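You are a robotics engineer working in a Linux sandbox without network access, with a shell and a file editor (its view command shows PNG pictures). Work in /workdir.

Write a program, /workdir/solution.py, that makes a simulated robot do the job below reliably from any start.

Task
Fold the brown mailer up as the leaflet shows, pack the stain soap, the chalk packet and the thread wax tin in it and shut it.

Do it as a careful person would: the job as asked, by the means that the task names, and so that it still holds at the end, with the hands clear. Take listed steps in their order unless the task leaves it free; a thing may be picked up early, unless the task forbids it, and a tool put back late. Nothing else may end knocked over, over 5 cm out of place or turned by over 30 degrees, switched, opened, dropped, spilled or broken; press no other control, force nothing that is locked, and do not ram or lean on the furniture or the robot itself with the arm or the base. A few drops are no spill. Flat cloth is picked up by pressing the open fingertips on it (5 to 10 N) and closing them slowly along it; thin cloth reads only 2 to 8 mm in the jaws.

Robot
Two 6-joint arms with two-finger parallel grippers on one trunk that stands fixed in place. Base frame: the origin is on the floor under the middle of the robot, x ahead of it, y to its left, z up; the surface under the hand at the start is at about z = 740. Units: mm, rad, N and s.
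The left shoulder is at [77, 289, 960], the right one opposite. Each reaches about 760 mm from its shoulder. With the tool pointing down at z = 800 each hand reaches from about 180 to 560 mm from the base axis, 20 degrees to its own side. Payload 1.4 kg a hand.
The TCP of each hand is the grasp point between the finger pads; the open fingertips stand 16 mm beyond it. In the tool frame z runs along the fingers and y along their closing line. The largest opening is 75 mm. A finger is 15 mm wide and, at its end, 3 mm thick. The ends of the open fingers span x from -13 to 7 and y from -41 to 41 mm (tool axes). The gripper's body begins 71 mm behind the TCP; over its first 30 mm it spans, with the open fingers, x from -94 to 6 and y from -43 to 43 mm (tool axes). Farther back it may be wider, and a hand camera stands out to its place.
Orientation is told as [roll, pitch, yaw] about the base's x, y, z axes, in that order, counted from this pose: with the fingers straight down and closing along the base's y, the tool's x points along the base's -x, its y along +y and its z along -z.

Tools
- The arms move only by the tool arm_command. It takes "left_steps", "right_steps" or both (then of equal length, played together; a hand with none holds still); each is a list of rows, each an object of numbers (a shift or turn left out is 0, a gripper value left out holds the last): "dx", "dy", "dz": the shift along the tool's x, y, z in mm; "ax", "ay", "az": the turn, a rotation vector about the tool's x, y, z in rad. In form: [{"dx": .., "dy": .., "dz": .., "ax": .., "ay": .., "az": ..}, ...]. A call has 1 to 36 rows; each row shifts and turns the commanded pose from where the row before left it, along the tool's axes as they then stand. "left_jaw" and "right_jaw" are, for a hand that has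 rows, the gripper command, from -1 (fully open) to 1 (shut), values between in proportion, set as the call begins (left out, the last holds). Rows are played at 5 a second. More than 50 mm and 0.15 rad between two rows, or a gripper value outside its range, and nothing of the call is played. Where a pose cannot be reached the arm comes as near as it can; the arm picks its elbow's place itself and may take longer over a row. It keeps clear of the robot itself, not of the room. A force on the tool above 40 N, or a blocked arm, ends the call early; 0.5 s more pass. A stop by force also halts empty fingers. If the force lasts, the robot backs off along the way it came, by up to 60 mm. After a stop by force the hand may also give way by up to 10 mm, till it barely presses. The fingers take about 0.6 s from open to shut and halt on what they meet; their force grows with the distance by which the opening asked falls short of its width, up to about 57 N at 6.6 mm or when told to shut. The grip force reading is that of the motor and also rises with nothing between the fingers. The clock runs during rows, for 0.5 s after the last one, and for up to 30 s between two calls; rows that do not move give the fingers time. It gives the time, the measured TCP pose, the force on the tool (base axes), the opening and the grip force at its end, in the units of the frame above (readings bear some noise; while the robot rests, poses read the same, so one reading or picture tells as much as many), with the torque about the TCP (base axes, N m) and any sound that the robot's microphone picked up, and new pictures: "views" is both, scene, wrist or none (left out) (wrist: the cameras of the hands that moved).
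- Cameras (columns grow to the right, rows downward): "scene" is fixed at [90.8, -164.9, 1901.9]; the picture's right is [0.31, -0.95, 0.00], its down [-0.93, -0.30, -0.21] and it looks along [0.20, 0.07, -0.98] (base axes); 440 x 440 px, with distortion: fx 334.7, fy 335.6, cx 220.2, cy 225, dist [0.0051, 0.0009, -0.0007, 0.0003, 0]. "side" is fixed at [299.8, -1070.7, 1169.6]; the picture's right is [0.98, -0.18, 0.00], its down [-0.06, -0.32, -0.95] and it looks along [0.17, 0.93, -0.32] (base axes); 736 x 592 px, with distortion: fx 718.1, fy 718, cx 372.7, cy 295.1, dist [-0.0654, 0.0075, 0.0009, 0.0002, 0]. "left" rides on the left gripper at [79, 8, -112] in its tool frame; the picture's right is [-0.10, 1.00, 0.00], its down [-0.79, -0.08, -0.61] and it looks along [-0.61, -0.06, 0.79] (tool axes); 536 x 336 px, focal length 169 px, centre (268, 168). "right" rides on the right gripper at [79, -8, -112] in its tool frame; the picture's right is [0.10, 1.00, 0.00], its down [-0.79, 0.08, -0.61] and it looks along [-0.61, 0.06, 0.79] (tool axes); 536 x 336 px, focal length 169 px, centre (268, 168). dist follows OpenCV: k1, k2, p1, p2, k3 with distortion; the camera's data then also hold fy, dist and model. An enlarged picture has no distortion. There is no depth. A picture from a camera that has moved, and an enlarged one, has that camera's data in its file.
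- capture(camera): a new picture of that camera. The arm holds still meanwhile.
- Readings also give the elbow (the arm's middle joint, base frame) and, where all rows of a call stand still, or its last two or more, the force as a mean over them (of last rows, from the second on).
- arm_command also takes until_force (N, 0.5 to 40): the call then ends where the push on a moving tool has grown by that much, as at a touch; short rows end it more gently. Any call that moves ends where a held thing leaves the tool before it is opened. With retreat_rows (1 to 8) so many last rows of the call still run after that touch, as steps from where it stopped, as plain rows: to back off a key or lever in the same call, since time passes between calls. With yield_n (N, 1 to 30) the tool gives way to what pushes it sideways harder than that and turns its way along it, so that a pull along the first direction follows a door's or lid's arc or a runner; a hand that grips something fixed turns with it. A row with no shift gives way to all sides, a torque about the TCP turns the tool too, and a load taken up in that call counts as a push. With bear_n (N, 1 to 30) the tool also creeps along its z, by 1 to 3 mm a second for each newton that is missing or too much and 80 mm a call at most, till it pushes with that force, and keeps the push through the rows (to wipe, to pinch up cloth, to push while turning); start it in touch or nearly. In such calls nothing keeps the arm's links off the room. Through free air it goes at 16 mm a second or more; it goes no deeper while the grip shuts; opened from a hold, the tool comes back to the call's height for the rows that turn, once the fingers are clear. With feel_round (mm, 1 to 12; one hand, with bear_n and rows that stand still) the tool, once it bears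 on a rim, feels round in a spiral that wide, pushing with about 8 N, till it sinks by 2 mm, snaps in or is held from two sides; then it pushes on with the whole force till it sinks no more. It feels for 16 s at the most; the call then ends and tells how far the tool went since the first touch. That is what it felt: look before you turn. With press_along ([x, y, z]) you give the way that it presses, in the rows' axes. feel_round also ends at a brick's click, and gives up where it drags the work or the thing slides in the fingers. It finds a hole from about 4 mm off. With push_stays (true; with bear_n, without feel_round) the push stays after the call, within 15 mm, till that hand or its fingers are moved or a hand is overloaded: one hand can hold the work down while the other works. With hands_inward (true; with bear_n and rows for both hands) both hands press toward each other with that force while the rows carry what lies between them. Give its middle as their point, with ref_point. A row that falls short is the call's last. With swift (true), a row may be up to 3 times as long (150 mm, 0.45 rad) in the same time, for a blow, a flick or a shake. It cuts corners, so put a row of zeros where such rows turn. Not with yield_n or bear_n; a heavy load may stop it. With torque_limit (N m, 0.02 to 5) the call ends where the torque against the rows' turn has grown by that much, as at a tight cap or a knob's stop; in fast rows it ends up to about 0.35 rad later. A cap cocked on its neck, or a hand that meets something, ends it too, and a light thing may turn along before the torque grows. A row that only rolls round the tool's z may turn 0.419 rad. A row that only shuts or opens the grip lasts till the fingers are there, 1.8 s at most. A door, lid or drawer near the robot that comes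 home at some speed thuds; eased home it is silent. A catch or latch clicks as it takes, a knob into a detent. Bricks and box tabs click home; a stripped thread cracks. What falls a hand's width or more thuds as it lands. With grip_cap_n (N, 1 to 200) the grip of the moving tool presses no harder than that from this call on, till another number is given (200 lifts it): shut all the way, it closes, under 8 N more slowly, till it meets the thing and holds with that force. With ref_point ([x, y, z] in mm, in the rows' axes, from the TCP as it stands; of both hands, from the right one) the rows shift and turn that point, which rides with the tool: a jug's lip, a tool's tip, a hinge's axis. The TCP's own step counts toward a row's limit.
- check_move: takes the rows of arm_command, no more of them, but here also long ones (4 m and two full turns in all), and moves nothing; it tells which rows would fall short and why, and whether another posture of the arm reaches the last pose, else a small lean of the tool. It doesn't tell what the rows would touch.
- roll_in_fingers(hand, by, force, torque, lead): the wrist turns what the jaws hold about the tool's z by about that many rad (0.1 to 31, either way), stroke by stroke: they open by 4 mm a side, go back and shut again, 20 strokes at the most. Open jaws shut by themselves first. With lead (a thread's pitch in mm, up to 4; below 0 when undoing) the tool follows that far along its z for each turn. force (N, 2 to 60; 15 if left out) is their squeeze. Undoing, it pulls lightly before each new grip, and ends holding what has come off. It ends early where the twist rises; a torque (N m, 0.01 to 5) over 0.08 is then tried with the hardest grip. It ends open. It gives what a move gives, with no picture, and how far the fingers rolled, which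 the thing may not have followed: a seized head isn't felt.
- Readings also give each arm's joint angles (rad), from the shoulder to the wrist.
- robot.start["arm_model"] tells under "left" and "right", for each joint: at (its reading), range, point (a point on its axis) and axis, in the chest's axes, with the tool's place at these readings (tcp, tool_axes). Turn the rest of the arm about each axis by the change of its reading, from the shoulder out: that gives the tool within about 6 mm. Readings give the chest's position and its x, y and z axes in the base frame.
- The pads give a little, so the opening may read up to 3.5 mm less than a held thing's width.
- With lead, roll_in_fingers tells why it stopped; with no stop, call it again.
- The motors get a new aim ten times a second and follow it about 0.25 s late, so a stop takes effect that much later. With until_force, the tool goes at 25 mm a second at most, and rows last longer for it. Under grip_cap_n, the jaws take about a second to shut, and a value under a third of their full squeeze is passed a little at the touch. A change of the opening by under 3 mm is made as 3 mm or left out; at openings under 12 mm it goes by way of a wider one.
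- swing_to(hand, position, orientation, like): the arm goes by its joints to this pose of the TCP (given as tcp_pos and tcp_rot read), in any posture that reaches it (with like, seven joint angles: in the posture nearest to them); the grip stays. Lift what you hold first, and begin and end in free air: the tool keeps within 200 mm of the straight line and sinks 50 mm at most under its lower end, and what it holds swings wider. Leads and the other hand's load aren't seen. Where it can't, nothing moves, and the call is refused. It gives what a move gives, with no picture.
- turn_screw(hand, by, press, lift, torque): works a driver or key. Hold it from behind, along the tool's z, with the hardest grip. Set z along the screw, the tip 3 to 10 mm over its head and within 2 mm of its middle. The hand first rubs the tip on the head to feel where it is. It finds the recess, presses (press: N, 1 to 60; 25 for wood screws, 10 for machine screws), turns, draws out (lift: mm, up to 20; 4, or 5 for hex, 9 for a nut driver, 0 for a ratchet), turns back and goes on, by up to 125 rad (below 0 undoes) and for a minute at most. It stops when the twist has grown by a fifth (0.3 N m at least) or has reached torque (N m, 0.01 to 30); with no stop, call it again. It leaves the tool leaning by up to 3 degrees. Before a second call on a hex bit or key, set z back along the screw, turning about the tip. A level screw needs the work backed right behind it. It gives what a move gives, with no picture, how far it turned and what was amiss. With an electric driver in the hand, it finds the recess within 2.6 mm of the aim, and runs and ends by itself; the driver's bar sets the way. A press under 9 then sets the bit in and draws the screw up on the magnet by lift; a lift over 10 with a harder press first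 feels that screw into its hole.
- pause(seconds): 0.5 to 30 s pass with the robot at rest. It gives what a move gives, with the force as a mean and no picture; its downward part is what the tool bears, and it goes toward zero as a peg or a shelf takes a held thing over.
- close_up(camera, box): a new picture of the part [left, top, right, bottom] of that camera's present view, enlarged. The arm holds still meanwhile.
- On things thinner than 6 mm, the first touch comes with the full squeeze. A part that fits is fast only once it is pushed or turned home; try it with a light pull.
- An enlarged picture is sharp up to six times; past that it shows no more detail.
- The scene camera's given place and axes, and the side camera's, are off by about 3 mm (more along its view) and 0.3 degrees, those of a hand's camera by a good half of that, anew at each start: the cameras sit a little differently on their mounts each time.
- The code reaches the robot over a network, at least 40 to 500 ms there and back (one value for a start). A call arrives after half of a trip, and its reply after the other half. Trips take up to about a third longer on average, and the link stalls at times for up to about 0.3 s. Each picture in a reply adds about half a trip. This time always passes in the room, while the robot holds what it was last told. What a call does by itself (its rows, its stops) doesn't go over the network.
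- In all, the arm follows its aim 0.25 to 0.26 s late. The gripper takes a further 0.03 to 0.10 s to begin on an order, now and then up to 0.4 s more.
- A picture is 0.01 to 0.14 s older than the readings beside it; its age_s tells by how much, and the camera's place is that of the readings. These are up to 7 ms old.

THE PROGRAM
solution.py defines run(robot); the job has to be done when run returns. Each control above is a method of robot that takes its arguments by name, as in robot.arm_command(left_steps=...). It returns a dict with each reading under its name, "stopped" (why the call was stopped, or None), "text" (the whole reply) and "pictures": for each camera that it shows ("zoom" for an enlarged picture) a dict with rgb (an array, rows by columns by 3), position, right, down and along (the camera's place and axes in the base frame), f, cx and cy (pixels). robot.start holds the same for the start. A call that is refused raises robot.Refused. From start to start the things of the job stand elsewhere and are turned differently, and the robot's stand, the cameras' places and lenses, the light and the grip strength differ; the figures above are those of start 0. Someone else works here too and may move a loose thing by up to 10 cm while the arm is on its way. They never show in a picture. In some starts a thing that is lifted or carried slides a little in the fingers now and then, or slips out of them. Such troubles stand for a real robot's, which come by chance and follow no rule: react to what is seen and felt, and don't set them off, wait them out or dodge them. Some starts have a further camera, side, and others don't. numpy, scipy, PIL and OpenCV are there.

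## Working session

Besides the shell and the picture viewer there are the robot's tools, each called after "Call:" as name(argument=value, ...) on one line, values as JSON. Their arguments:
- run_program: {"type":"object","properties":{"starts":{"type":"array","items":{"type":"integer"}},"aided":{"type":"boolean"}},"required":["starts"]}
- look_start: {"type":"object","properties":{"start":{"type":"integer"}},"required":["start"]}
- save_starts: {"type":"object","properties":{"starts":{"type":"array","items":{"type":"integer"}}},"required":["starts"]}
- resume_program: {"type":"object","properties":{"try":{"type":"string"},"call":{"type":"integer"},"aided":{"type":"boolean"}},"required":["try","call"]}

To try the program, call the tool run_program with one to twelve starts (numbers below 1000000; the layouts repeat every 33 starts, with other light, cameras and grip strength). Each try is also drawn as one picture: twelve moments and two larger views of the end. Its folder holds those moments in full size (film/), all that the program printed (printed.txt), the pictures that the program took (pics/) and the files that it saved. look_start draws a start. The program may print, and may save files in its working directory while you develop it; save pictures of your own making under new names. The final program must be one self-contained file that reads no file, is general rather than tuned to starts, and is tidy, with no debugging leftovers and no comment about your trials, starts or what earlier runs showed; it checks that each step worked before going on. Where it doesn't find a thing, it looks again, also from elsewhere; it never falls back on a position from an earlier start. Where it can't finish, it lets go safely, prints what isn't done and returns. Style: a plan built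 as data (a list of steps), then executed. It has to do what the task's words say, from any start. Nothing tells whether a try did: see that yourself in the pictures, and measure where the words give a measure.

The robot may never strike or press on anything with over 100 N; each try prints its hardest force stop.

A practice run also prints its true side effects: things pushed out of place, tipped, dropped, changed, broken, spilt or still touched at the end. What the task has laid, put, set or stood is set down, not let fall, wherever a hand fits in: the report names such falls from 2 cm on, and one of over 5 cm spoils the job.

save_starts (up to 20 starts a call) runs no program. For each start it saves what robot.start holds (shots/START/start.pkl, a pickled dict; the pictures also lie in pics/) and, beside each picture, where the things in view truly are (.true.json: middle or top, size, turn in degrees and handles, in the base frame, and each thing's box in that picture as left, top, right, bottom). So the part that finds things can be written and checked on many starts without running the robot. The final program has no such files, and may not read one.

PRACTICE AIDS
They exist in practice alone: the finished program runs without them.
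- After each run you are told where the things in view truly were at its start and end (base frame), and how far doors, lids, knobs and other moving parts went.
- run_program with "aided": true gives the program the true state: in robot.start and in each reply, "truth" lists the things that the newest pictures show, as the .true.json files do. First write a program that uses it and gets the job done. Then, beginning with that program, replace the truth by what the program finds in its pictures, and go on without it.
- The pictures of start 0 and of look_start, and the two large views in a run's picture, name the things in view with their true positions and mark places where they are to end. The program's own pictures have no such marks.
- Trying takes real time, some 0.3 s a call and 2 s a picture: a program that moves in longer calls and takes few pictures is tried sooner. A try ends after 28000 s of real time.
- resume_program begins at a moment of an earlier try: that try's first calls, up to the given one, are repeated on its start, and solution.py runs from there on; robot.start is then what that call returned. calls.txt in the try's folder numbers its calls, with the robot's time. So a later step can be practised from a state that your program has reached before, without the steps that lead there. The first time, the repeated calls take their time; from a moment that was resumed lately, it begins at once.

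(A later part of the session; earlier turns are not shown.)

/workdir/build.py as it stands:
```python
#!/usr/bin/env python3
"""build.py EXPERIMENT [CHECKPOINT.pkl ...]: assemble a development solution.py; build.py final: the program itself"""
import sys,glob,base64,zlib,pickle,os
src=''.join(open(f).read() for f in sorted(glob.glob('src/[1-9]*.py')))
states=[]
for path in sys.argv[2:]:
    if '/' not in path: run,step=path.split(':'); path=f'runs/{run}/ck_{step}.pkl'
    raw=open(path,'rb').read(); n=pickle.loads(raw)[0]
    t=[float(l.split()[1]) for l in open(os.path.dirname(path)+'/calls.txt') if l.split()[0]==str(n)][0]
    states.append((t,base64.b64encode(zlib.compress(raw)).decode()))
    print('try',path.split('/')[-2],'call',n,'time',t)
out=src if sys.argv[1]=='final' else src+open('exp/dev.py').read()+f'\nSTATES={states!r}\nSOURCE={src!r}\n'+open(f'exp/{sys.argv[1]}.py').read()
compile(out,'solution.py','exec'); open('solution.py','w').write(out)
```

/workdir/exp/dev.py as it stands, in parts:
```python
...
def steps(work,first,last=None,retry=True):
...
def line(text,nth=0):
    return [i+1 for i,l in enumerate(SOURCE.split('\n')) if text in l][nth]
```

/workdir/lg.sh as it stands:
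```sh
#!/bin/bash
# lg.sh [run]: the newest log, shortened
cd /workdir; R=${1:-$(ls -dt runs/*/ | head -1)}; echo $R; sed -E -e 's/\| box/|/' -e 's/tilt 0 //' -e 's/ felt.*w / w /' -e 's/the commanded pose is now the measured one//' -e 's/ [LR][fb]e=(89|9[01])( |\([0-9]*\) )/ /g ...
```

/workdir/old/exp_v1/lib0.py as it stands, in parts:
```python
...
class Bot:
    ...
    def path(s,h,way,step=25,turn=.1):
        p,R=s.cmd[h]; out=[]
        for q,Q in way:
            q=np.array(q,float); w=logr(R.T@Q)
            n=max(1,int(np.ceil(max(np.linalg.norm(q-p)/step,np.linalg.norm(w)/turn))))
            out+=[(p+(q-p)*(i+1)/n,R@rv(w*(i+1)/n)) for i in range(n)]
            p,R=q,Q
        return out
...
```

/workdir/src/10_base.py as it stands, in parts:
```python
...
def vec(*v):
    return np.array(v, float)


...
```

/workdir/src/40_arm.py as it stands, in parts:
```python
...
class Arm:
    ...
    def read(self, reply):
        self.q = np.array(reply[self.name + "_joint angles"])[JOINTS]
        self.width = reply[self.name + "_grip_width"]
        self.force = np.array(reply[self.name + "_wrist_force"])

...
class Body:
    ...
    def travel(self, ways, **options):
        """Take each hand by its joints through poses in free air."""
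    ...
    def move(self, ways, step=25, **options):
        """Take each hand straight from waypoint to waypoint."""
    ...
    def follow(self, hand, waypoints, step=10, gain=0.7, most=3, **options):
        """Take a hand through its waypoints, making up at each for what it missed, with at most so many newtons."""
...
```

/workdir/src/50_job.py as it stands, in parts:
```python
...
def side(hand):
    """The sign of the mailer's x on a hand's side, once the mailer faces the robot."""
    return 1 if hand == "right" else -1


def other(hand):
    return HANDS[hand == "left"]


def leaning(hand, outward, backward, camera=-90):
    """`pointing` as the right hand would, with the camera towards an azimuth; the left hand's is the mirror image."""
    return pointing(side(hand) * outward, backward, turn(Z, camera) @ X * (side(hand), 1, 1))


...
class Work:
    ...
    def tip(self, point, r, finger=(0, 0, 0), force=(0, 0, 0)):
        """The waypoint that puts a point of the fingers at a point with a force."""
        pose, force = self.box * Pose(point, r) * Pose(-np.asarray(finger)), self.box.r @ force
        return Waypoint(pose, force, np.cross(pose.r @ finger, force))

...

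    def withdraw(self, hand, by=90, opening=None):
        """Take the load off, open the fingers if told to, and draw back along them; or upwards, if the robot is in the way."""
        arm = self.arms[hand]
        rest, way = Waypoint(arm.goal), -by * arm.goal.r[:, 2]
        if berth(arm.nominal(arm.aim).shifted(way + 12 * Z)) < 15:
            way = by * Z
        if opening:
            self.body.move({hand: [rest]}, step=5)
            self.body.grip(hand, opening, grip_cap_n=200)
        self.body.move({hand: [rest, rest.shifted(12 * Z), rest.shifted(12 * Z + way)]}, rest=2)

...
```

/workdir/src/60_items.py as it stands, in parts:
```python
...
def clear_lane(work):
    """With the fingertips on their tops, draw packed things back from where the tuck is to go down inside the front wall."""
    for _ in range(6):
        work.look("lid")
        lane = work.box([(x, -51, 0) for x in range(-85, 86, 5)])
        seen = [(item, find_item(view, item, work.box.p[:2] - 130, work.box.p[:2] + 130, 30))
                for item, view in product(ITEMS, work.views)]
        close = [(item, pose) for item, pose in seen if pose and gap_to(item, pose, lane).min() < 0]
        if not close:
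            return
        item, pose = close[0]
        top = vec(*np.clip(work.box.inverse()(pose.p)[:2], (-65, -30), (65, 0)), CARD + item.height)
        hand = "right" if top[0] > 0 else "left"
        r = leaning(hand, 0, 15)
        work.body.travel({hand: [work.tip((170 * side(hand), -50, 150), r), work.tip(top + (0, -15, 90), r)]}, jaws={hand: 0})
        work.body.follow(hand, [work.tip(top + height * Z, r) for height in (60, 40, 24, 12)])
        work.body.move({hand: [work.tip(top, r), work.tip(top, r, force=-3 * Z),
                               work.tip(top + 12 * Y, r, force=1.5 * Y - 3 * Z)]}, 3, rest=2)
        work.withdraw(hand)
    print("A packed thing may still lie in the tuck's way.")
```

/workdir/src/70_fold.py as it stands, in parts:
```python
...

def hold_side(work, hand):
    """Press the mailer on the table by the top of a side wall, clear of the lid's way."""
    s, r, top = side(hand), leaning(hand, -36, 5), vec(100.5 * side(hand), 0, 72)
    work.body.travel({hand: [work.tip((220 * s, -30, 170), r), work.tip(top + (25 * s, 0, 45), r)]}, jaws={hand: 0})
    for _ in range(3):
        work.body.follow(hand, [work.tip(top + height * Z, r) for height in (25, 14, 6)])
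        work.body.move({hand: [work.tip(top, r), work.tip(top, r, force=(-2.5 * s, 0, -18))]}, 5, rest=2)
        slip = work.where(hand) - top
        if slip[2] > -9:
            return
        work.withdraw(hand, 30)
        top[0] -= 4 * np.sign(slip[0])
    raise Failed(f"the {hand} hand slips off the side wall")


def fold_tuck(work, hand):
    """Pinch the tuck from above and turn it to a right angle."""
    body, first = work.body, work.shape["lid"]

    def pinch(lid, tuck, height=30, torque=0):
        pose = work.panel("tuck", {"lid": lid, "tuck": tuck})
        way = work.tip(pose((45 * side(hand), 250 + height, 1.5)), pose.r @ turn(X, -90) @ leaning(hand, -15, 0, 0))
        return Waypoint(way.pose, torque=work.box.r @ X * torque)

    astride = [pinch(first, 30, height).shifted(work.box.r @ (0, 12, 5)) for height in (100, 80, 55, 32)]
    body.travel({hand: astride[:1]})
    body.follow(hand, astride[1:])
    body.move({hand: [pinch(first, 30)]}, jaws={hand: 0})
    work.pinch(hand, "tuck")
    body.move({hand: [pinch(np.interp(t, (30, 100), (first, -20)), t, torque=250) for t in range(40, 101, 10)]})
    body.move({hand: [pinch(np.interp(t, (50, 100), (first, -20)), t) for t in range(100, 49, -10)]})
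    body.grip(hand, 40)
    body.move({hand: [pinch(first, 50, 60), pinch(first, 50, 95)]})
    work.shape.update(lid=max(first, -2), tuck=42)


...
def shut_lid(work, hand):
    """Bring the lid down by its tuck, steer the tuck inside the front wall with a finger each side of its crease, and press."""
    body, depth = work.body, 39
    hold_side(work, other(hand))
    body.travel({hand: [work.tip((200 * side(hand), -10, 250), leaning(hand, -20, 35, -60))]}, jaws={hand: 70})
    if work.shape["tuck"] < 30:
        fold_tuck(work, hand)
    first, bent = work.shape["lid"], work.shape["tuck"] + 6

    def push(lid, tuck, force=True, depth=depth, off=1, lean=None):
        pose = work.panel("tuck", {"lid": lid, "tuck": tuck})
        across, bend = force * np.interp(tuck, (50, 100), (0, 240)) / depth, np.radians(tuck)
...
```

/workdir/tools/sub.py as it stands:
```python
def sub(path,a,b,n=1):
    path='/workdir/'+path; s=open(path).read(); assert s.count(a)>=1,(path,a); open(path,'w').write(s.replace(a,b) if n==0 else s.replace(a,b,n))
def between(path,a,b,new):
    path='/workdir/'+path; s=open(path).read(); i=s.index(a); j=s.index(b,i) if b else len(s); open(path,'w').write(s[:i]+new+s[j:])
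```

```bash
cd /workdir; python3 - <<'EOF'
import sys; sys.path.insert(0,'tools')
from sub import sub
sub('src/60_items.py','''        r = leaning(hand, 0, 15)
''','''        r = leaning(hand, 0, 15)
        hold_side(work, other(hand))
''')
sub('src/60_items.py','''        work.body.move({hand: [work.tip(top, r), work.tip(top, r, force=-3 * Z),
                               work.tip(top + 12 * Y, r, force=1.5 * Y - 3 * Z)]}, 3, rest=2)
        work.withdraw(hand)
''','''        work.body.move({hand: [work.tip(top, r), work.tip(top, r, force=-3 * Z)]}, 3)
        work.body.follow(hand, [work.tip(top + back * Y, r, force=2 * Y - 3 * Z) for back in (4, 8, 12)], 3)
        for h in (hand, other(hand)):
            work.withdraw(h)
''')
# hold_side is a move that several steps share
s=open('src/70_fold.py').read()
a=s.index('def hold_side'); b=s.index('def fold_tuck'); body=s[a:b]; s=s[:a]+s[b:]
s=s.replace('hold_side(work, other(hand))','work.hold_side(other(hand))')
open('src/70_fold.py','w').write(s)
sub('src/60_items.py','hold_side(work, other(hand))','work.hold_side(other(hand))')
body=body.rstrip('\n').replace('def hold_side(work, hand)','def hold_side(self, hand)').replace('work.','self.')
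body='\n'.join('    '+l if l else l for l in body.split('\n'))+'\n\n'
sub('src/50_job.py','    def withdraw(self',body+'    def withdraw(self')
EOF
grep -n -A14 "def hold_side" src/50_job.py
cat > exp/t1.py <<'EOF'
def experiment(work,nxt):
    global TRACE
    TRACE=lambda f,l,n: 1 if f=='clear_lane' else 0
    steps(work,'clear_lane')
EOF
python3 build.py t1 126_start85:fold_wing_r 126_start82:fold_wing_r
```

```text
203:    def hold_side(self, hand):
204-        """Press the mailer on the table by the top of a side wall, clear of the lid's way."""
205-        s, r, top = side(hand), leaning(hand, -36, 5), vec(100.5 * side(hand), 0, 72)
206-        self.body.travel({hand: [self.tip((220 * s, -30, 170), r), self.tip(top + (25 * s, 0, 45), r)]}, jaws={hand: 0})
207-        for _ in range(3):
208-            self.body.follow(hand, [self.tip(top + height * Z, r) for height in (25, 14, 6)])
209-            self.body.move({hand: [self.tip(top, r), self.tip(top, r, force=(-2.5 * s, 0, -18))]}, 5, rest=2)
210-            slip = self.where(hand) - top
211-            if slip[2] > -9:
212-                return
213-            self.withdraw(hand, 30)
214-            top[0] -= 4 * np.sign(slip[0])
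215-        raise Failed(f"the {hand} hand slips off the side wall")
216-
217-    def withdraw(self, hand, by=90, opening=None):
try 126_start85 call 573 time 1178.6
try 126_start82 call 543 time 997.4
```

Call:
resume_program(try="126_start85", call=573, aided=true)

```text
start 85: the program ran to its end; ended at 1499 s after 203 calls; force stops 4, the hardest at 40 N; side effects: none; picture: runs/128_start85/film.png
truly, at the start (base frame, mm): brown mailer middle [335.0, 25.0, 741.0], turned -99.0 degrees; stain soap middle [568.0, 381.0, 749.0], turned 24.0 degrees; brown mailer inside top [339.0, 24.0, 743.0], turned -99.0 degrees; chalk packet middle [430.0, 423.0, 748.0], turned 159.0 degrees; thread wax tin middle [271.0, -393.0, 748.0], turned 34.0 degrees; brown mailer right front ear middle [222.0, -87.0, 741.0], turned to -0.0 degrees (shut 90.0, open 0.0); brown mailer front wall middle [240.0, 39.0, 741.0], turned to 0.0 degrees (shut 90.0, open 0.0); brown mailer right outer wall middle [314.0, -111.0, 741.0], turned to 0.0 degrees (shut 90.0, open 0.0); brown mailer right wall top middle [308.0, -149.0, 741.0], turned to 0.0 degrees (shut 90.0, open 0.0); brown mailer left front ear middle [260.0, 165.0, 741.0], turned to -0.0 degrees (shut 90.0, open 0.0); brown mailer right inner wall middle [303.0, -186.0, 741.0], turned to 0.0 degrees (shut 90.0, open 0.0); brown mailer right back ear middle [409.0, -115.0, 741.0], turned to 0.0 degrees (shut 90.0, open 0.0); brown mailer back wall middle [430.0, 11.0, 741.0], turned to -0.0 degrees (shut 90.0, open 0.0); brown mailer left outer wall middle [355.0, 162.0, 741.0], turned to 0.0 degrees (shut 90.0, open 0.0); brown mailer left wall top middle [361.0, 199.0, 741.0], turned to 0.0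 degrees (shut 90.0, open 0.0); brown mailer left inner wall middle [367.0, 236.0, 741.0], turned to 0.0 degrees (shut 90.0, open 0.0)
truly, at the end (base frame, mm): brown mailer middle [381.0, -37.0, 741.0], turned -101.0 degrees; stain soap middle [384.0, 25.0, 752.0], turned -9.0 degrees; brown mailer inside top [385.0, -38.0, 743.0], turned -101.0 degrees; chalk packet middle [350.0, -49.0, 751.0], turned 180.0 degrees; thread wax tin middle [401.0, -102.0, 751.0], turned 99.0 degrees; brown mailer left wall top middle [399.0, 61.0, 811.0], turned to 90.2 degrees (shut 90.0, open 0.0); brown mailer left lid wing middle [466.0, 67.0, 871.0], turned to -1.0 degrees (shut 90.0, open 0.0); brown mailer left outer wall middle [400.0, 64.0, 776.0], turned to 89.6 degrees (shut 90.0, open 0.0); brown mailer left inner wall middle [399.0, 57.0, 776.0], turned to 89.2 degrees (shut 90.0, open 0.0); brown mailer left back ear middle [433.0, 55.0, 775.0], turned to 89.5 degrees (shut 90.0, open 0.0); brown mailer lid middle [443.0, -49.0, 870.0], turned to -1.1 degrees (shut 90.0, open 0.0); brown mailer front wall middle [320.0, -26.0, 776.0], turned to 89.3 degrees (shut 90.0, open 0.0); brown mailer tuck flap middle [446.0, -50.0, 961.0], turned to 0.2 degrees (shut 90.0, open 0.0); brown mailer back wall middle [441.0, -49.0, 776.0], turned to 89.5 degrees (shut 90.0, open 0.0); brown mailer right lid wing middle [421.0, -165.0, 871.0], turned to 0.3 degrees (shut 90.0, open 0.0); brown mailer right wall top middle [362.0, -136.0, 811.0], turned to 88.4 degrees (shut 90.0, open 0.0)
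truly, parts that move: brown mailer right front ear turns from 90 (shut) to 0 (open) degrees: -0 at the start, -0 to 89.5 on the way, 89.5 at the end; brown mailer front wall turns from 90 (shut) to 0 (open) degrees: 0 at the start, 0 to 89.9 on the way, 89.3 at the end; brown mailer right outer wall turns from 90 (shut) to 0 (open) degrees: 0 at the start, 0 to 89.6 on the way, 89.6 at the end; brown mailer right wall top turns from 90 (shut) to 0 (open) degrees: 0 at the start, 0 to 88.7 on the way, 88.4 at the end; brown mailer left front ear turns from 90 (shut) to 0 (open) degrees: -0 at the start, -0 to 89.5 on the way, 89.5 at the end; brown mailer right inner wall turns from 90 (shut) to 0 (open) degrees: 0 at the start, 0 to 91 on the way, 91 at the end; brown mailer right back ear turns from 90 (shut) to 0 (open) degrees: 0 at the start, 0 to 0 on the way, 0 at the end; brown mailer back wall turns from 90 (shut) to 0 (open) degrees: -0 at the start, -0 to 89.6 on the way, 89.5 at the end
Trouble at 'make way for the tuck': an arm was stopped in row 6 (left hand): the force on the tool passed its limit at 40 N (the readings are from after the stop).
Trouble at 'make way for the tuck': an arm was stopped in row 6 (left hand): the force on the tool passed its limit at 40 N (the readings are from after the stop).
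Trouble at 'make way for the tuck': an arm was stopped in row 6 (left hand): the force on the tool passed its limit at 40 N (the readings are from after the stop).
Trouble at 'make way for the tuck': the left hand slips off the side wall.
Trouble at 'make way for the tuck': the left hand slips off the side wall.
Trouble at 'make way for the tuck': an arm was stopped in row 6 (left hand): the force on the tool passed its limit at 40 N (the readings are from after the stop).
```

Call:
resume_program(try="126_start82", call=543, aided=true)

```text
start 82: the program ran to its end; ended at 1325 s after 230 calls; force stops 2, the hardest at 40 N; side effects: none; picture: runs/129_start82/film.png
truly, at the start (base frame, mm): brown mailer middle [400.0, 20.0, 741.0], turned -94.0 degrees; stain soap middle [265.0, 259.0, 749.0], turned 139.0 degrees; brown mailer inside top [404.0, 19.0, 743.0], turned -94.0 degrees; chalk packet middle [455.0, 340.0, 748.0], turned -10.0 degrees; thread wax tin middle [434.0, -374.0, 748.0], turned -42.0 degrees; brown mailer left front ear middle [315.0, 154.0, 741.0], turned to -0.0 degrees (shut 90.0, open 0.0); brown mailer left wall top middle [413.0, 195.0, 741.0], turned to 0.0 degrees (shut 90.0, open 0.0); brown mailer left outer wall middle [410.0, 157.0, 741.0], turned to 0.0 degrees (shut 90.0, open 0.0); brown mailer left inner wall middle [416.0, 232.0, 741.0], turned to 0.0 degrees (shut 90.0, open 0.0); brown mailer right front ear middle [296.0, -100.0, 741.0], turned to -0.0 degrees (shut 90.0, open 0.0); brown mailer right outer wall middle [389.0, -118.0, 741.0], turned to 0.0 degrees (shut 90.0, open 0.0); brown mailer right wall top middle [387.0, -156.0, 741.0], turned to 0.0 degrees (shut 90.0,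 open 0.0); brown mailer right inner wall middle [384.0, -193.0, 741.0], turned to 0.0 degrees (shut 90.0, open 0.0); brown mailer left back ear middle [504.0, 140.0, 741.0], turned to 0.0 degrees (shut 90.0, open 0.0); brown mailer front wall middle [304.0, 27.0, 741.0], turned to 0.0 degrees (shut 90.0, open 0.0); brown mailer right back ear middle [485.0, -115.0, 741.0], turned to 0.0 degrees (shut 90.0, open 0.0)
truly, at the end (base frame, mm): brown mailer middle [394.0, 25.0, 741.0], turned -79.0 degrees; stain soap middle [381.0, 93.0, 752.0], turned -171.0 degrees; brown mailer inside top [398.0, 25.0, 743.0], turned -79.0 degrees; chalk packet middle [363.0, 38.0, 751.0], turned 18.0 degrees; thread wax tin middle [413.0, -42.0, 751.0], turned -23.0 degrees; brown mailer right lid wing middle [480.0, -79.0, 871.0], turned to -1.5 degrees (shut 90.0, open 0.0); brown mailer right wall top middle [413.0, -74.0, 811.0], turned to 87.7 degrees (shut 90.0, open 0.0); brown mailer right front ear middle [379.0, -80.0, 775.0], turned to 89.5 degrees (shut 90.0, open 0.0); brown mailer right outer wall middle [414.0, -77.0, 776.0], turned to 89.6 degrees (shut 90.0, open 0.0); brown mailer right inner wall middle [412.0, -70.0, 777.0], turned to 91.7 degrees (shut 90.0, open 0.0); brown mailer right back ear middle [446.0, -68.0, 775.0], turned to 89.5 degrees (shut 90.0, open 0.0); brown mailer tuck flap middle [460.0, 37.0, 961.0], turned to 0.1 degrees (shut 90.0, open 0.0); brown mailer lid middle [457.0, 36.0, 870.0], turned to -1.5 degrees (shut 90.0, open 0.0); brown mailer front wall middle [334.0, 13.0, 776.0], turned to 89.6 degrees (shut 90.0, open 0.0); brown mailer back wall middle [455.0, 36.0, 776.0], turned to 89.5 degrees (shut 90.0, open 0.0); brown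 mailer left lid wing middle [436.0, 152.0, 871.0], turned to 0.1 degrees (shut 90.0, open 0.0)
truly, parts that move: brown mailer left front ear turns from 90 (shut) to 0 (open) degrees: -0 at the start, -12.3 to 156.9 on the way, 89.5 at the end; brown mailer left wall top turns from 90 (shut) to 0 (open) degrees: 0 at the start, 0 to 99.2 on the way, 90 at the end; brown mailer left outer wall turns from 90 (shut) to 0 (open) degrees: 0 at the start, -0.1 to 90.4 on the way, 89.6 at the end; brown mailer left inner wall turns from 90 (shut) to 0 (open) degrees: 0 at the start, -0.1 to 109.8 on the way, 89.4 at the end; brown mailer right front ear turns from 90 (shut) to 0 (open) degrees: -0 at the start, -12.3 to 150.9 on the way, 89.5 at the end; brown mailer right outer wall turns from 90 (shut) to 0 (open) degrees: 0 at the start, -0.1 to 90.5 on the way, 89.6 at the end; brown mailer right wall top turns from 90 (shut) to 0 (open) degrees: 0 at the start, -0.5 to 92.3 on the way, 87.7 at the end; brown mailer right inner wall turns from 90 (shut) to 0 (open) degrees: 0 at the start, 0 to 116.2 on the way, 91.7 at the end
Trouble at 'make way for the tuck': an arm was stopped in row 7 (right hand): the force on the tool passed its limit at 40 N (the readings are from after the stop).
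Trouble at 'make way for the tuck': an arm was stopped in row 7 (right hand): the force on the tool passed its limit at 40 N (the readings are from after the stop).
Trouble at 'make way for the tuck': the right hand slips off the side wall.
Trouble at 'make way for the tuck': the right hand slips off the side wall.
Trouble at 'make way for the tuck': the right hand slips off the side wall.
Trouble at 'make way for the tuck': the right hand slips off the side wall.
```

```bash
cd /workdir; for r in $(ls -dt runs/*/ | head -2); do TIPS='/zoom/d' W=250 ./lg.sh $r | sed -E 's/front=.*\| [0-9]+ -?[0-9]+ -?[0-9]+//'; done
```

```text
runs/129_start82/
[546] clear_lane:  err -2.2 -4.4 0.4 soap(-66 3 12 y-96 t0) packet(-14 -27 11 y97 t0) tin(65 21 11 y60 t0)
   note 551 ['stopped in row 7 (right hand): the force on the tool passed its limit at 40 N (the readings are from after the stop); ']
[551] TROUBLE in clear_lane : <run_path>.Failed: an arm was stopped in row 7 (right hand): the force on the tool passed its limit at 40 N (the readings are from after the stop) @ ['clear_lane:1460', 'hold_side:1096', 'move:851', 'drive:821', 'play:21
     l tip [-254.7 -108.6  298.2] miss [0. 0. 0.] read [ 0.1 -0.5 -0.4] w 74.2
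     r tip [105.1   5.5  59.3] miss [0. 0. 0.] read [ 0.   0.3 -0.1] w 0.0
[553] trouble:  err -5.2 -21.4 -7.6 soap(-66 3 12 y-96 t0) packet(-15 -27 11 y97 t0) tin(65 20 11 y59 t0)
[560] clear_lane:  err -1.1 -3.3 0.4 soap(-66 3 12 y-96 t0) packet(-15 -27 11 y97 t0) tin(65 20 11 y59 t0)
[578] clear_lane:  err -2.1 -3.5 -0.2 soap(-67 3 12 y-96 t0) packet(-15 -27 11 y96 t0) tin(65 19 11 y59 t0)
[581] clear_lane:  err -2.1 -3.6 -0.2 soap(-67 3 12 y-96 t0) packet(-15 -27 11 y96 t0) tin(65 19 11 y59 t0)
   note 586 ['stopped in row 7 (right hand): the force on the tool passed its limit at 40 N (the readings are from after the stop); ']
[586] TROUBLE in clear_lane : <run_path>.Failed: an arm was stopped in row 7 (right hand): the force on the tool passed its limit at 40 N (the readings are from after the stop) @ ['clear_lane:1460', 'hold_side:1096', 'move:851', 'drive:821', 'play:21
     l tip [-250.3 -104.6  302.7] miss [0. 0. 0.] read [-1.3 -0.1  0.9] w 75.0
     r tip [104.8   0.   61.1] miss [0. 0. 0.] read [-1.3 -0.1  0.4] w 0.0
[588] trouble:  err -2.1 -23.6 -7.2 soap(-68 3 12 y-95 t0) packet(-15 -27 11 y97 t0) tin(67 18 11 y58 t0)
[595] clear_lane:  err -1.0 -3.3 0.2 soap(-68 3 12 y-95 t0) packet(-15 -27 11 y97 t0) tin(67 18 11 y58 t0)
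[613] clear_lane:  err -1.2 -4.1 0.3 soap(-68 2 12 y-95 t0) packet(-14 -28 11 y97 t0) tin(67 17 11 y58 t0)
[616] clear_lane:  err -1.2 -4.3 0.3 soap(-68 2 12 y-95 t0) packet(-14 -28 11 y97 t0) tin(67 17 11 y58 t0)
[632] TROUBLE in clear_lane : <run_path>.Failed: the right hand slips off the side wall @ ['clear_lane:1460', 'hold_side:1102']
     l tip [-248.1 -103.7  303.6] miss [0.6 1.5 3.6] read [0.1 0.3 1. ] w 74.8
     r tip [107.6  -5.  103.2] miss [-2.5 -2.8 -5. ] read [0.3 1.  3.3] w 0.0
[634] trouble:  err -0.2 -25.3 -9.7 soap(-69 2 12 y-94 t0) packet(-18 -27 11 y98 t0) tin(67 15 11 y59 t0)
[641] clear_lane:  err -2.2 -4.1 0.5 soap(-69 2 12 y-94 t0) packet(-18 -27 11 y98 t0) tin(67 15 11 y59 t0)
[659] clear_lane:  err -1.4 -3.9 0.2 soap(-69 2 12 y-94 t0) packet(-17 -27 11 y98 t0) tin(66 16 11 y59 t0)
[662] clear_lane:  err -1.3 -4.0 0.1 soap(-69 2 12 y-94 t0) packet(-17 -27 11 y98 t0) tin(66 16 11 y59 t0)
[678] TROUBLE in clear_lane : <run_path>.Failed: the right hand slips off the side wall @ ['clear_lane:1460', 'hold_side:1102']
     l tip [-249.  -104.   304.2] miss [1.1 1.8 4.2] read [0.2 0.4 1.5] w 75.0
     r tip [109.9 -14.4  96.9] miss [ -0.2 -12.3 -11.4] read [ 2.5 -0.6  3.6] w 0.0
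[680] trouble:  err -8.3 -22.0 -9.9 soap(-70 1 12 y-93 t0) packet(-19 -28 11 y98 t0) tin(67 14 11 y58 t0)
[687] clear_lane:  err 1.1 -2.9 -0.1 soap(-70 1 12 y-93 t0) packet(-19 -28 11 y98 t0) tin(67 14 11 y58 t0)
[705] clear_lane:  err -1.0 -3.6 0.8 soap(-70 0 12 y-92 t0) packet(-18 -28 11 y99 t0) tin(66 14 11 y59 t0)
[708] clear_lane:  err -1.0 -3.7 0.9 soap(-70 0 12 y-92 t0) packet(-18 -28 11 y99 t0) tin(66 14 11 y59 t0)
[724] TROUBLE in clear_lane : <run_path>.Failed: the right hand slips off the side wall @ ['clear_lane:1460', 'hold_side:1102']
     l tip [-249.  -105.9  304.6] miss [1.4 1.3 4.6] read [-0.5 -0.2  0.5] w 75.0
     r tip [108.4 -13.   98.3] miss [ -1.7 -10.9  -9.9] read [1.3 0.5 3.1] w 0.0
[726] trouble:  err -8.0 -22.7 -10.1 soap(-70 1 12 y-93 t0) packet(-19 -29 11 y98 t0) tin(68 10 11 y57 t0)
[733] clear_lane:  err 2.5 -2.8 -0.1 soap(-70 1 12 y-93 t0) packet(-19 -29 11 y98 t0) tin(68 10 11 y57 t0)
[751] clear_lane:  err -1.3 -4.3 0.1 soap(-70 -1 12 y-92 t0) packet(-18 -29 11 y97 t0) tin(68 9 11 y57 t0)
[754] clear_lane:  err -1.4 -4.5 0.1 soap(-70 -1 12 y-92 t0) packet(-18 -29 11 y97 t0) tin(68 9 11 y57 t0)
[770] TROUBLE in clear_lane : <run_path>.Failed: the right hand slips off the side wall @ ['clear_lane:1460', 'hold_side:1102']
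     l tip [-249.7 -105.5  304. ] miss [0.8 0.5 4. ] read [-1.3  0.5  1. ] w 75.0
     r tip [108.6 -12.6  99.3] miss [ -1.5 -10.5  -9. ] read [ 1.  -0.1  2.6] w 0.0
[772] trouble:  err -3.4 -23.5 -9.9 soap(-69 0 12 y-92 t0) packet(-19 -28 11 y97 t0) tin(69 6 11 y56 t0)
GAVE UP at clear_lane
runs/128_start85/
[576] clear_lane:  err 15.0 9.2 0.4 soap(-57 1 12 y88 t0) packet(13 -27 11 y-76 t0) tin(56 33 11 y-158 t0)
   note 581 ['stopped in row 6 (left hand): the force on the tool passed its limit at 40 N (the readings are from after the stop); ']
[581] TROUBLE in clear_lane : <run_path>.Failed: an arm was stopped in row 6 (left hand): the force on the tool passed its limit at 40 N (the readings are from after the stop) @ ['clear_lane:1460', 'hold_side:1096', 'move:851', 'drive:821', 'play:211
     l tip [-101.4    5.4   59.5] miss [0. 0. 0.] read [ 0.2 -1.1 -0.1] w 0.0
     r tip [ 253.1 -104.1  299.5] miss [0. 0. 0.] read [-0.2  0.3 -1.1] w 75.0
[583] trouble:  err 16.0 30.2 8.4 soap(-57 0 12 y88 t0) packet(14 -26 11 y-76 t0) tin(58 34 11 y-158 t0)
[588] clear_lane: back=90 | 371 -28 -99 err 15.5 8.9 0.2 soap(-57 0 12 y88 t0) packet(14 -26 11 y-76 t0) tin(58 34 11 y-158 t0)
[604] clear_lane: back=90 | 382 -19 -92 err 15.6 9.0 0.2 soap(-57 0 12 y88 t0) packet(14 -27 11 y-76 t0) tin(58 33 11 y-158 t0)
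[607] clear_lane:  err 15.6 9.1 0.2 soap(-57 0 12 y88 t0) packet(14 -27 11 y-76 t0) tin(58 33 11 y-158 t0)
   note 612 ['stopped in row 6 (left hand): the force on the tool passed its limit at 40 N (the readings are from after the stop); ']
[612] TROUBLE in clear_lane : <run_path>.Failed: an arm was stopped in row 6 (left hand): the force on the tool passed its limit at 40 N (the readings are from after the stop) @ ['clear_lane:1460', 'hold_side:1096', 'move:851', 'drive:821', 'play:211
     l tip [-100.7    6.7   61.1] miss [0. 0. 0.] read [-0.3  0.4  0.1] w 0.0
     r tip [ 243.7 -111.6  300.1] miss [0. 0. 0.] read [-0.3 -0.8  0.3] w 75.0
[614] trouble:  err 16.6 31.1 8.2 soap(-58 -1 12 y87 t0) packet(15 -27 11 y-77 t0) tin(59 33 11 y-160 t0)
[621] clear_lane:  err 14.8 9.5 -0.1 soap(-58 -1 12 y87 t0) packet(15 -27 11 y-77 t0) tin(59 33 11 y-160 t0)
[637] clear_lane: back=90 | 381 -16 -92 err 15.5 9.6 0.2 soap(-58 -1 12 y88 t0) packet(15 -26 11 y-77 t0) tin(59 33 11 y-159 t0)
[640] clear_lane:  err 15.3 9.5 0.3 soap(-58 -1 12 y88 t0) packet(15 -26 11 y-77 t0) tin(59 33 11 y-159 t0)
   note 645 ['stopped in row 6 (left hand): the force on the tool passed its limit at 40 N (the readings are from after the stop); ']
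[645] TROUBLE in clear_lane : <run_path>.Failed: an arm was stopped in row 6 (left hand): the force on the tool passed its limit at 40 N (the readings are from after the stop) @ ['clear_lane:1460', 'hold_side:1096', 'move:851', 'drive:821', 'play:211
     l tip [-100.6    7.7   60.7] miss [0. 0. 0.] read [-0.3 -1.1  0.9] w 0.0
     r tip [ 248.1 -110.4  298.5] miss [0. 0. 0.] read [-0.1 -0.9 -0.3] w 75.0
[647] trouble:  err 18.3 29.5 9.3 soap(-59 -2 12 y88 t0) packet(15 -27 11 y-77 t0) tin(60 34 11 y-159 t0)
[652] clear_lane:  err 15.7 8.7 0.1 soap(-59 -2 12 y88 t0) packet(15 -27 11 y-77 t0) tin(60 34 11 y-159 t0)
[668] clear_lane: back=90 | 380 -16 -92 err 15.1 9.4 0.4 soap(-59 -3 12 y88 t0) packet(15 -26 11 y-77 t0) tin(59 33 11 y-159 t0)
[671] clear_lane:  err 15.0 9.2 0.4 soap(-59 -3 12 y88 t0) packet(15 -26 11 y-77 t0) tin(59 33 11 y-159 t0)
[687] TROUBLE in clear_lane : <run_path>.Failed: the left hand slips off the side wall @ ['clear_lane:1460', 'hold_side:1102']
     l tip [-107.2   -4.3  103.8] miss [ 2.9 -2.1 -4.4] read [-0.9 -0.1  2.7] w 0.0
     r tip [ 246.  -109.8  297.6] miss [-0.4 -1.8 -2.4] read [-1.3 -1.2 -0.8] w 75.0
[689] trouble:  err 17.0 30.2 9.4 soap(-59 -3 12 y89 t0) packet(16 -28 11 y-78 t0) tin(61 32 11 y-160 t0)
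[696] clear_lane:  err 15.1 9.1 -0.6 soap(-59 -3 12 y89 t0) packet(16 -28 11 y-78 t0) tin(61 32 11 y-160 t0)
[714] clear_lane: back=90 lid=-0 | 377 -12 -91 err 15.2 9.2 -0.2 soap(-60 -3 12 y89 t0) packet(15 -27 11 y-78 t0) tin(60 33 11 y-159 t0)
[717] clear_lane: back=90 lid=-0 | 377 -12 -91 err 15.3 9.3 -0.2 soap(-60 -3 12 y89 t0) packet(15 -27 11 y-78 t0) tin(60 33 11 y-159 t0)
[733] TROUBLE in clear_lane : <run_path>.Failed: the left hand slips off the side wall @ ['clear_lane:1460', 'hold_side:1102']
     l tip [-108.3  -11.9   97.4] miss [  1.8  -9.8 -10.8] read [-1.   1.7  2.1] w 0.0
     r tip [ 249.6 -108.8  297.8] miss [ 0.  -1.6 -2.2] read [-1.  -0.8 -1.1] w 75.0
[735] trouble:  err 16.3 29.3 10.8 soap(-61 -7 12 y91 t0) packet(16 -28 11 y-79 t0) tin(59 33 11 y-159 t0)
[742] clear_lane:  err 14.6 9.3 -0.1 soap(-61 -7 12 y91 t0) packet(16 -28 11 y-79 t0) tin(59 33 11 y-159 t0)
[760] clear_lane:  err 15.3 9.5 0.3 soap(-61 -7 12 y91 t0) packet(17 -27 11 y-79 t0) tin(59 34 11 y-158 t0)
[763] clear_lane:  err 15.3 9.5 0.3 soap(-61 -7 12 y91 t0) packet(17 -27 11 y-79 t0) tin(59 34 11 y-158 t0)
   note 773 ['stopped in row 6 (left hand): the force on the tool passed its limit at 40 N (the readings are from after the stop); ']
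[773] TROUBLE in clear_lane : <run_path>.Failed: an arm was stopped in row 6 (left hand): the force on the tool passed its limit at 40 N (the readings are from after the stop) @ ['clear_lane:1460', 'hold_side:1096', 'move:851', 'drive:821', 'play:211
     l tip [-99.4   9.   59.1] miss [0. 0. 0.] read [ 0.9 -0.9 -0.4] w 0.0
     r tip [ 247.7 -111.6  298.3] miss [0. 0. 0.] read [-0.7 -0.4 -0.4] w 75.0
[775] trouble:  err 16.3 31.5 9.3 soap(-61 -9 12 y92 t0) packet(18 -28 11 y-79 t0) tin(60 32 11 y-160 t0)
GAVE UP at clear_lane
```

```bash
cd /workdir; python3 - <<'EOF'
import sys; sys.path.insert(0,'tools')
from sub import sub
sub('src/50_job.py','''    def hold_side(self, hand):
        """Press the mailer on the table by the top of a side wall, clear of the lid's way."""
        s, r, top = side(hand), leaning(hand, -36, 5), vec(100.5 * side(hand), 0, 72)
        self.body.travel({hand: [self.tip((220 * s, -30, 170), r),''','''    def hold_side(self, hand, y=0):
        """Press the mailer on the table by the top of a side wall, clear of the lid's way."""
        s, r, top = side(hand), leaning(hand, -36, 5), vec(100.5 * side(hand), y, 72)
        self.body.travel({hand: [self.tip((220 * s, y / 2 - 30, 170), r),''')
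sub('src/60_items.py','work.hold_side(other(hand))','work.hold_side(other(hand), -45)')
EOF
cat > exp/t1.py <<'EOF'
def experiment(work,nxt):
    global TRACE,STOP
    STOP=True
    TRACE=lambda f,l,n: (4 if l==line('self.body.move({hand: [self.tip(top, r), self.tip(top, r, force=(-2.5') else 1) if f in ('clear_lane','hold_side') else 0
    steps(work,'clear_lane','clear_lane')
EOF
python3 build.py t1 126_start85:fold_wing_r 126_start82:fold_wing_r
```

```text
try 126_start85 call 573 time 1178.6
try 126_start82 call 543 time 997.4
```

Call:
resume_program(try="126_start85", call=573, aided=true)

```text
start 85: the program ran to its end; ended at 1260 s after 51 calls; force stops 0; side effects: none; picture: runs/130_start85/film.png
truly, at the start (base frame, mm): brown mailer middle [335.0, 25.0, 741.0], turned -99.0 degrees; stain soap middle [568.0, 381.0, 749.0], turned 24.0 degrees; brown mailer inside top [339.0, 24.0, 743.0], turned -99.0 degrees; chalk packet middle [430.0, 423.0, 748.0], turned 159.0 degrees; thread wax tin middle [271.0, -393.0, 748.0], turned 34.0 degrees; brown mailer right front ear middle [222.0, -87.0, 741.0], turned to -0.0 degrees (shut 90.0, open 0.0); brown mailer front wall middle [240.0, 39.0, 741.0], turned to 0.0 degrees (shut 90.0, open 0.0); brown mailer right outer wall middle [314.0, -111.0, 741.0], turned to 0.0 degrees (shut 90.0, open 0.0); brown mailer right wall top middle [308.0, -149.0, 741.0], turned to 0.0 degrees (shut 90.0, open 0.0); brown mailer left front ear middle [260.0, 165.0, 741.0], turned to -0.0 degrees (shut 90.0, open 0.0); brown mailer right inner wall middle [303.0, -186.0, 741.0], turned to 0.0 degrees (shut 90.0, open 0.0); brown mailer right back ear middle [409.0, -115.0, 741.0],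 turned to 0.0 degrees (shut 90.0, open 0.0); brown mailer back wall middle [430.0, 11.0, 741.0], turned to -0.0 degrees (shut 90.0, open 0.0); brown mailer left outer wall middle [355.0, 162.0, 741.0], turned to 0.0 degrees (shut 90.0, open 0.0); brown mailer left wall top middle [361.0, 199.0, 741.0], turned to 0.0 degrees (shut 90.0, open 0.0); brown mailer left inner wall middle [367.0, 236.0, 741.0], turned to 0.0 degrees (shut 90.0, open 0.0)
truly, at the end (base frame, mm): brown mailer middle [372.0, -9.0, 741.0], turned -90.0 degrees; stain soap middle [374.0, 47.0, 752.0], turned -3.0 degrees; brown mailer inside top [376.0, -9.0, 743.0], turned -90.0 degrees; chalk packet middle [358.0, -22.0, 751.0], turned -167.0 degrees; thread wax tin middle [405.0, -66.0, 751.0], turned 112.0 degrees; brown mailer left lid wing middle [437.0, 108.0, 871.0], turned to 0.1 degrees (shut 90.0, open 0.0); brown mailer right lid wing middle [436.0, -127.0, 871.0], turned to 0.3 degrees (shut 90.0, open 0.0); brown mailer left wall top middle [373.0, 91.0, 810.0], turned to 90.6 degrees (shut 90.0, open 0.0); brown mailer right wall top middle [372.0, -110.0, 811.0], turned to 88.7 degrees (shut 90.0, open 0.0); brown mailer tuck flap middle [440.0, -10.0, 961.0], turned to 0.0 degrees (shut 90.0, open 0.0); brown mailer left outer wall middle [373.0, 94.0, 776.0], turned to 89.6 degrees (shut 90.0, open 0.0); brown mailer right outer wall middle [372.0, -113.0, 776.0], turned to 89.6 degrees (shut 90.0, open 0.0); brown mailer left inner wall middle [373.0, 87.0, 776.0], turned to 88.8 degrees (shut 90.0, open 0.0); brown mailer right inner wall middle [372.0, -106.0, 777.0], turned to 90.7 degrees (shut 90.0, open 0.0); brown mailer left back ear middle [407.0, 90.0, 775.0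], turned to 89.7 degrees (shut 90.0, open 0.0); brown mailer lid middle [437.0, -10.0, 870.0], turned to -1.5 degrees (shut 90.0, open 0.0)
truly, parts that move: brown mailer right front ear turns from 90 (shut) to 0 (open) degrees: -0 at the start, -0 to 89.5 on the way, 89.5 at the end; brown mailer front wall turns from 90 (shut) to 0 (open) degrees: 0 at the start, 0 to 89.5 on the way, 89.5 at the end; brown mailer right outer wall turns from 90 (shut) to 0 (open) degrees: 0 at the start, 0 to 89.6 on the way, 89.6 at the end; brown mailer right wall top turns from 90 (shut) to 0 (open) degrees: 0 at the start, 0 to 88.7 on the way, 88.7 at the end; brown mailer left front ear turns from 90 (shut) to 0 (open) degrees: -0 at the start, -0 to 89.5 on the way, 89.5 at the end; brown mailer right inner wall turns from 90 (shut) to 0 (open) degrees: 0 at the start, 0 to 90.7 on the way, 90.7 at the end; brown mailer right back ear turns from 90 (shut) to 0 (open) degrees: 0 at the start, 0 to 0 on the way, 0 at the end; brown mailer back wall turns from 90 (shut) to 0 (open) degrees: -0 at the start, -0 to 89.4 on the way, 89.4 at the end
```

Call:
resume_program(try="126_start82", call=543, aided=true)

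```text
start 82: the program ran to its end; ended at 1035 s after 27 calls; force stops 0; side effects: none; picture: runs/131_start82/film.png
truly, at the start (base frame, mm): brown mailer middle [400.0, 20.0, 741.0], turned -94.0 degrees; stain soap middle [265.0, 259.0, 749.0], turned 139.0 degrees; brown mailer inside top [404.0, 19.0, 743.0], turned -94.0 degrees; chalk packet middle [455.0, 340.0, 748.0], turned -10.0 degrees; thread wax tin middle [434.0, -374.0, 748.0], turned -42.0 degrees; brown mailer left front ear middle [315.0, 154.0, 741.0], turned to -0.0 degrees (shut 90.0, open 0.0); brown mailer left wall top middle [413.0, 195.0, 741.0], turned to 0.0 degrees (shut 90.0, open 0.0); brown mailer left outer wall middle [410.0, 157.0, 741.0], turned to 0.0 degrees (shut 90.0, open 0.0); brown mailer left inner wall middle [416.0, 232.0, 741.0], turned to 0.0 degrees (shut 90.0, open 0.0); brown mailer right front ear middle [296.0, -100.0, 741.0], turned to -0.0 degrees (shut 90.0, open 0.0); brown mailer right outer wall middle [389.0, -118.0, 741.0], turned to 0.0 degrees (shut 90.0, open 0.0); brown mailer right wall top middle [387.0, -156.0, 741.0], turned to 0.0 degrees (shut 90.0, open 0.0); brown mailer right inner wall middle [384.0, -193.0, 741.0], turned to 0.0 degrees (shut 90.0, open 0.0); brown mailer left back ear middle [504.0, 140.0, 741.0], turned to 0.0 degrees (shut 90.0, open 0.0); brown mailer front wall middle [304.0, 27.0, 741.0], turned to 0.0 degrees (shut 90.0, open 0.0); brown mailer right back ear middle [485.0, -115.0, 741.0], turned to 0.0 degrees (shut 90.0, open 0.0)
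truly, at the end (base frame, mm): brown mailer middle [391.0, 1.0, 741.0], turned -90.0 degrees; stain soap middle [394.0, 67.0, 752.0], turned 174.0 degrees; brown mailer inside top [395.0, 1.0, 743.0], turned -90.0 degrees; chalk packet middle [371.0, 15.0, 751.0], turned 7.0 degrees; thread wax tin middle [412.0, -63.0, 751.0], turned -30.0 degrees; brown mailer right lid wing middle [454.0, -117.0, 871.0], turned to 0.1 degrees (shut 90.0, open 0.0); brown mailer left lid wing middle [454.0, 119.0, 871.0], turned to 0.1 degrees (shut 90.0, open 0.0); brown mailer right wall top middle [391.0, -99.0, 811.0], turned to 88.7 degrees (shut 90.0, open 0.0); brown mailer left wall top middle [391.0, 101.0, 810.0], turned to 90.4 degrees (shut 90.0, open 0.0); brown mailer tuck flap middle [456.0, 1.0, 961.0], turned to -0.0 degrees (shut 90.0, open 0.0); brown mailer right front ear middle [357.0, -99.0, 775.0], turned to 89.5 degrees (shut 90.0, open 0.0); brown mailer right outer wall middle [391.0, -102.0, 776.0], turned to 89.6 degrees (shut 90.0, open 0.0); brown mailer left outer wall middle [391.0, 105.0, 776.0], turned to 89.6 degrees (shut 90.0, open 0.0); brown mailer right inner wall middle [391.0, -95.0, 777.0], turned to 90.7 degrees (shut 90.0, open 0.0); brown mailer left inner wall middle [391.0, 98.0, 776.0], turned to 89.0 degrees (shut 90.0, open 0.0); brown mailer lid middle [454.0, 1.0, 870.0], turned to -1.4 degrees (shut 90.0, open 0.0)
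truly, parts that move: brown mailer left front ear turns from 90 (shut) to 0 (open) degrees: -0 at the start, -0 to -0 on the way, -0 at the end; brown mailer left wall top turns from 90 (shut) to 0 (open) degrees: 0 at the start, 0 to 90.4 on the way, 90.4 at the end; brown mailer left outer wall turns from 90 (shut) to 0 (open) degrees: 0 at the start, 0 to 89.6 on the way, 89.6 at the end; brown mailer left inner wall turns from 90 (shut) to 0 (open) degrees: 0 at the start, 0 to 89 on the way, 89 at the end; brown mailer right front ear turns from 90 (shut) to 0 (open) degrees: -0 at the start, -0 to 89.5 on the way, 89.5 at the end; brown mailer right outer wall turns from 90 (shut) to 0 (open) degrees: 0 at the start, 0 to 90.4 on the way, 89.6 at the end; brown mailer right wall top turns from 90 (shut) to 0 (open) degrees: 0 at the start, 0 to 88.8 on the way, 88.7 at the end; brown mailer right inner wall turns from 90 (shut) to 0 (open) degrees: 0 at the start, 0 to 90.7 on the way, 90.7 at the end
```

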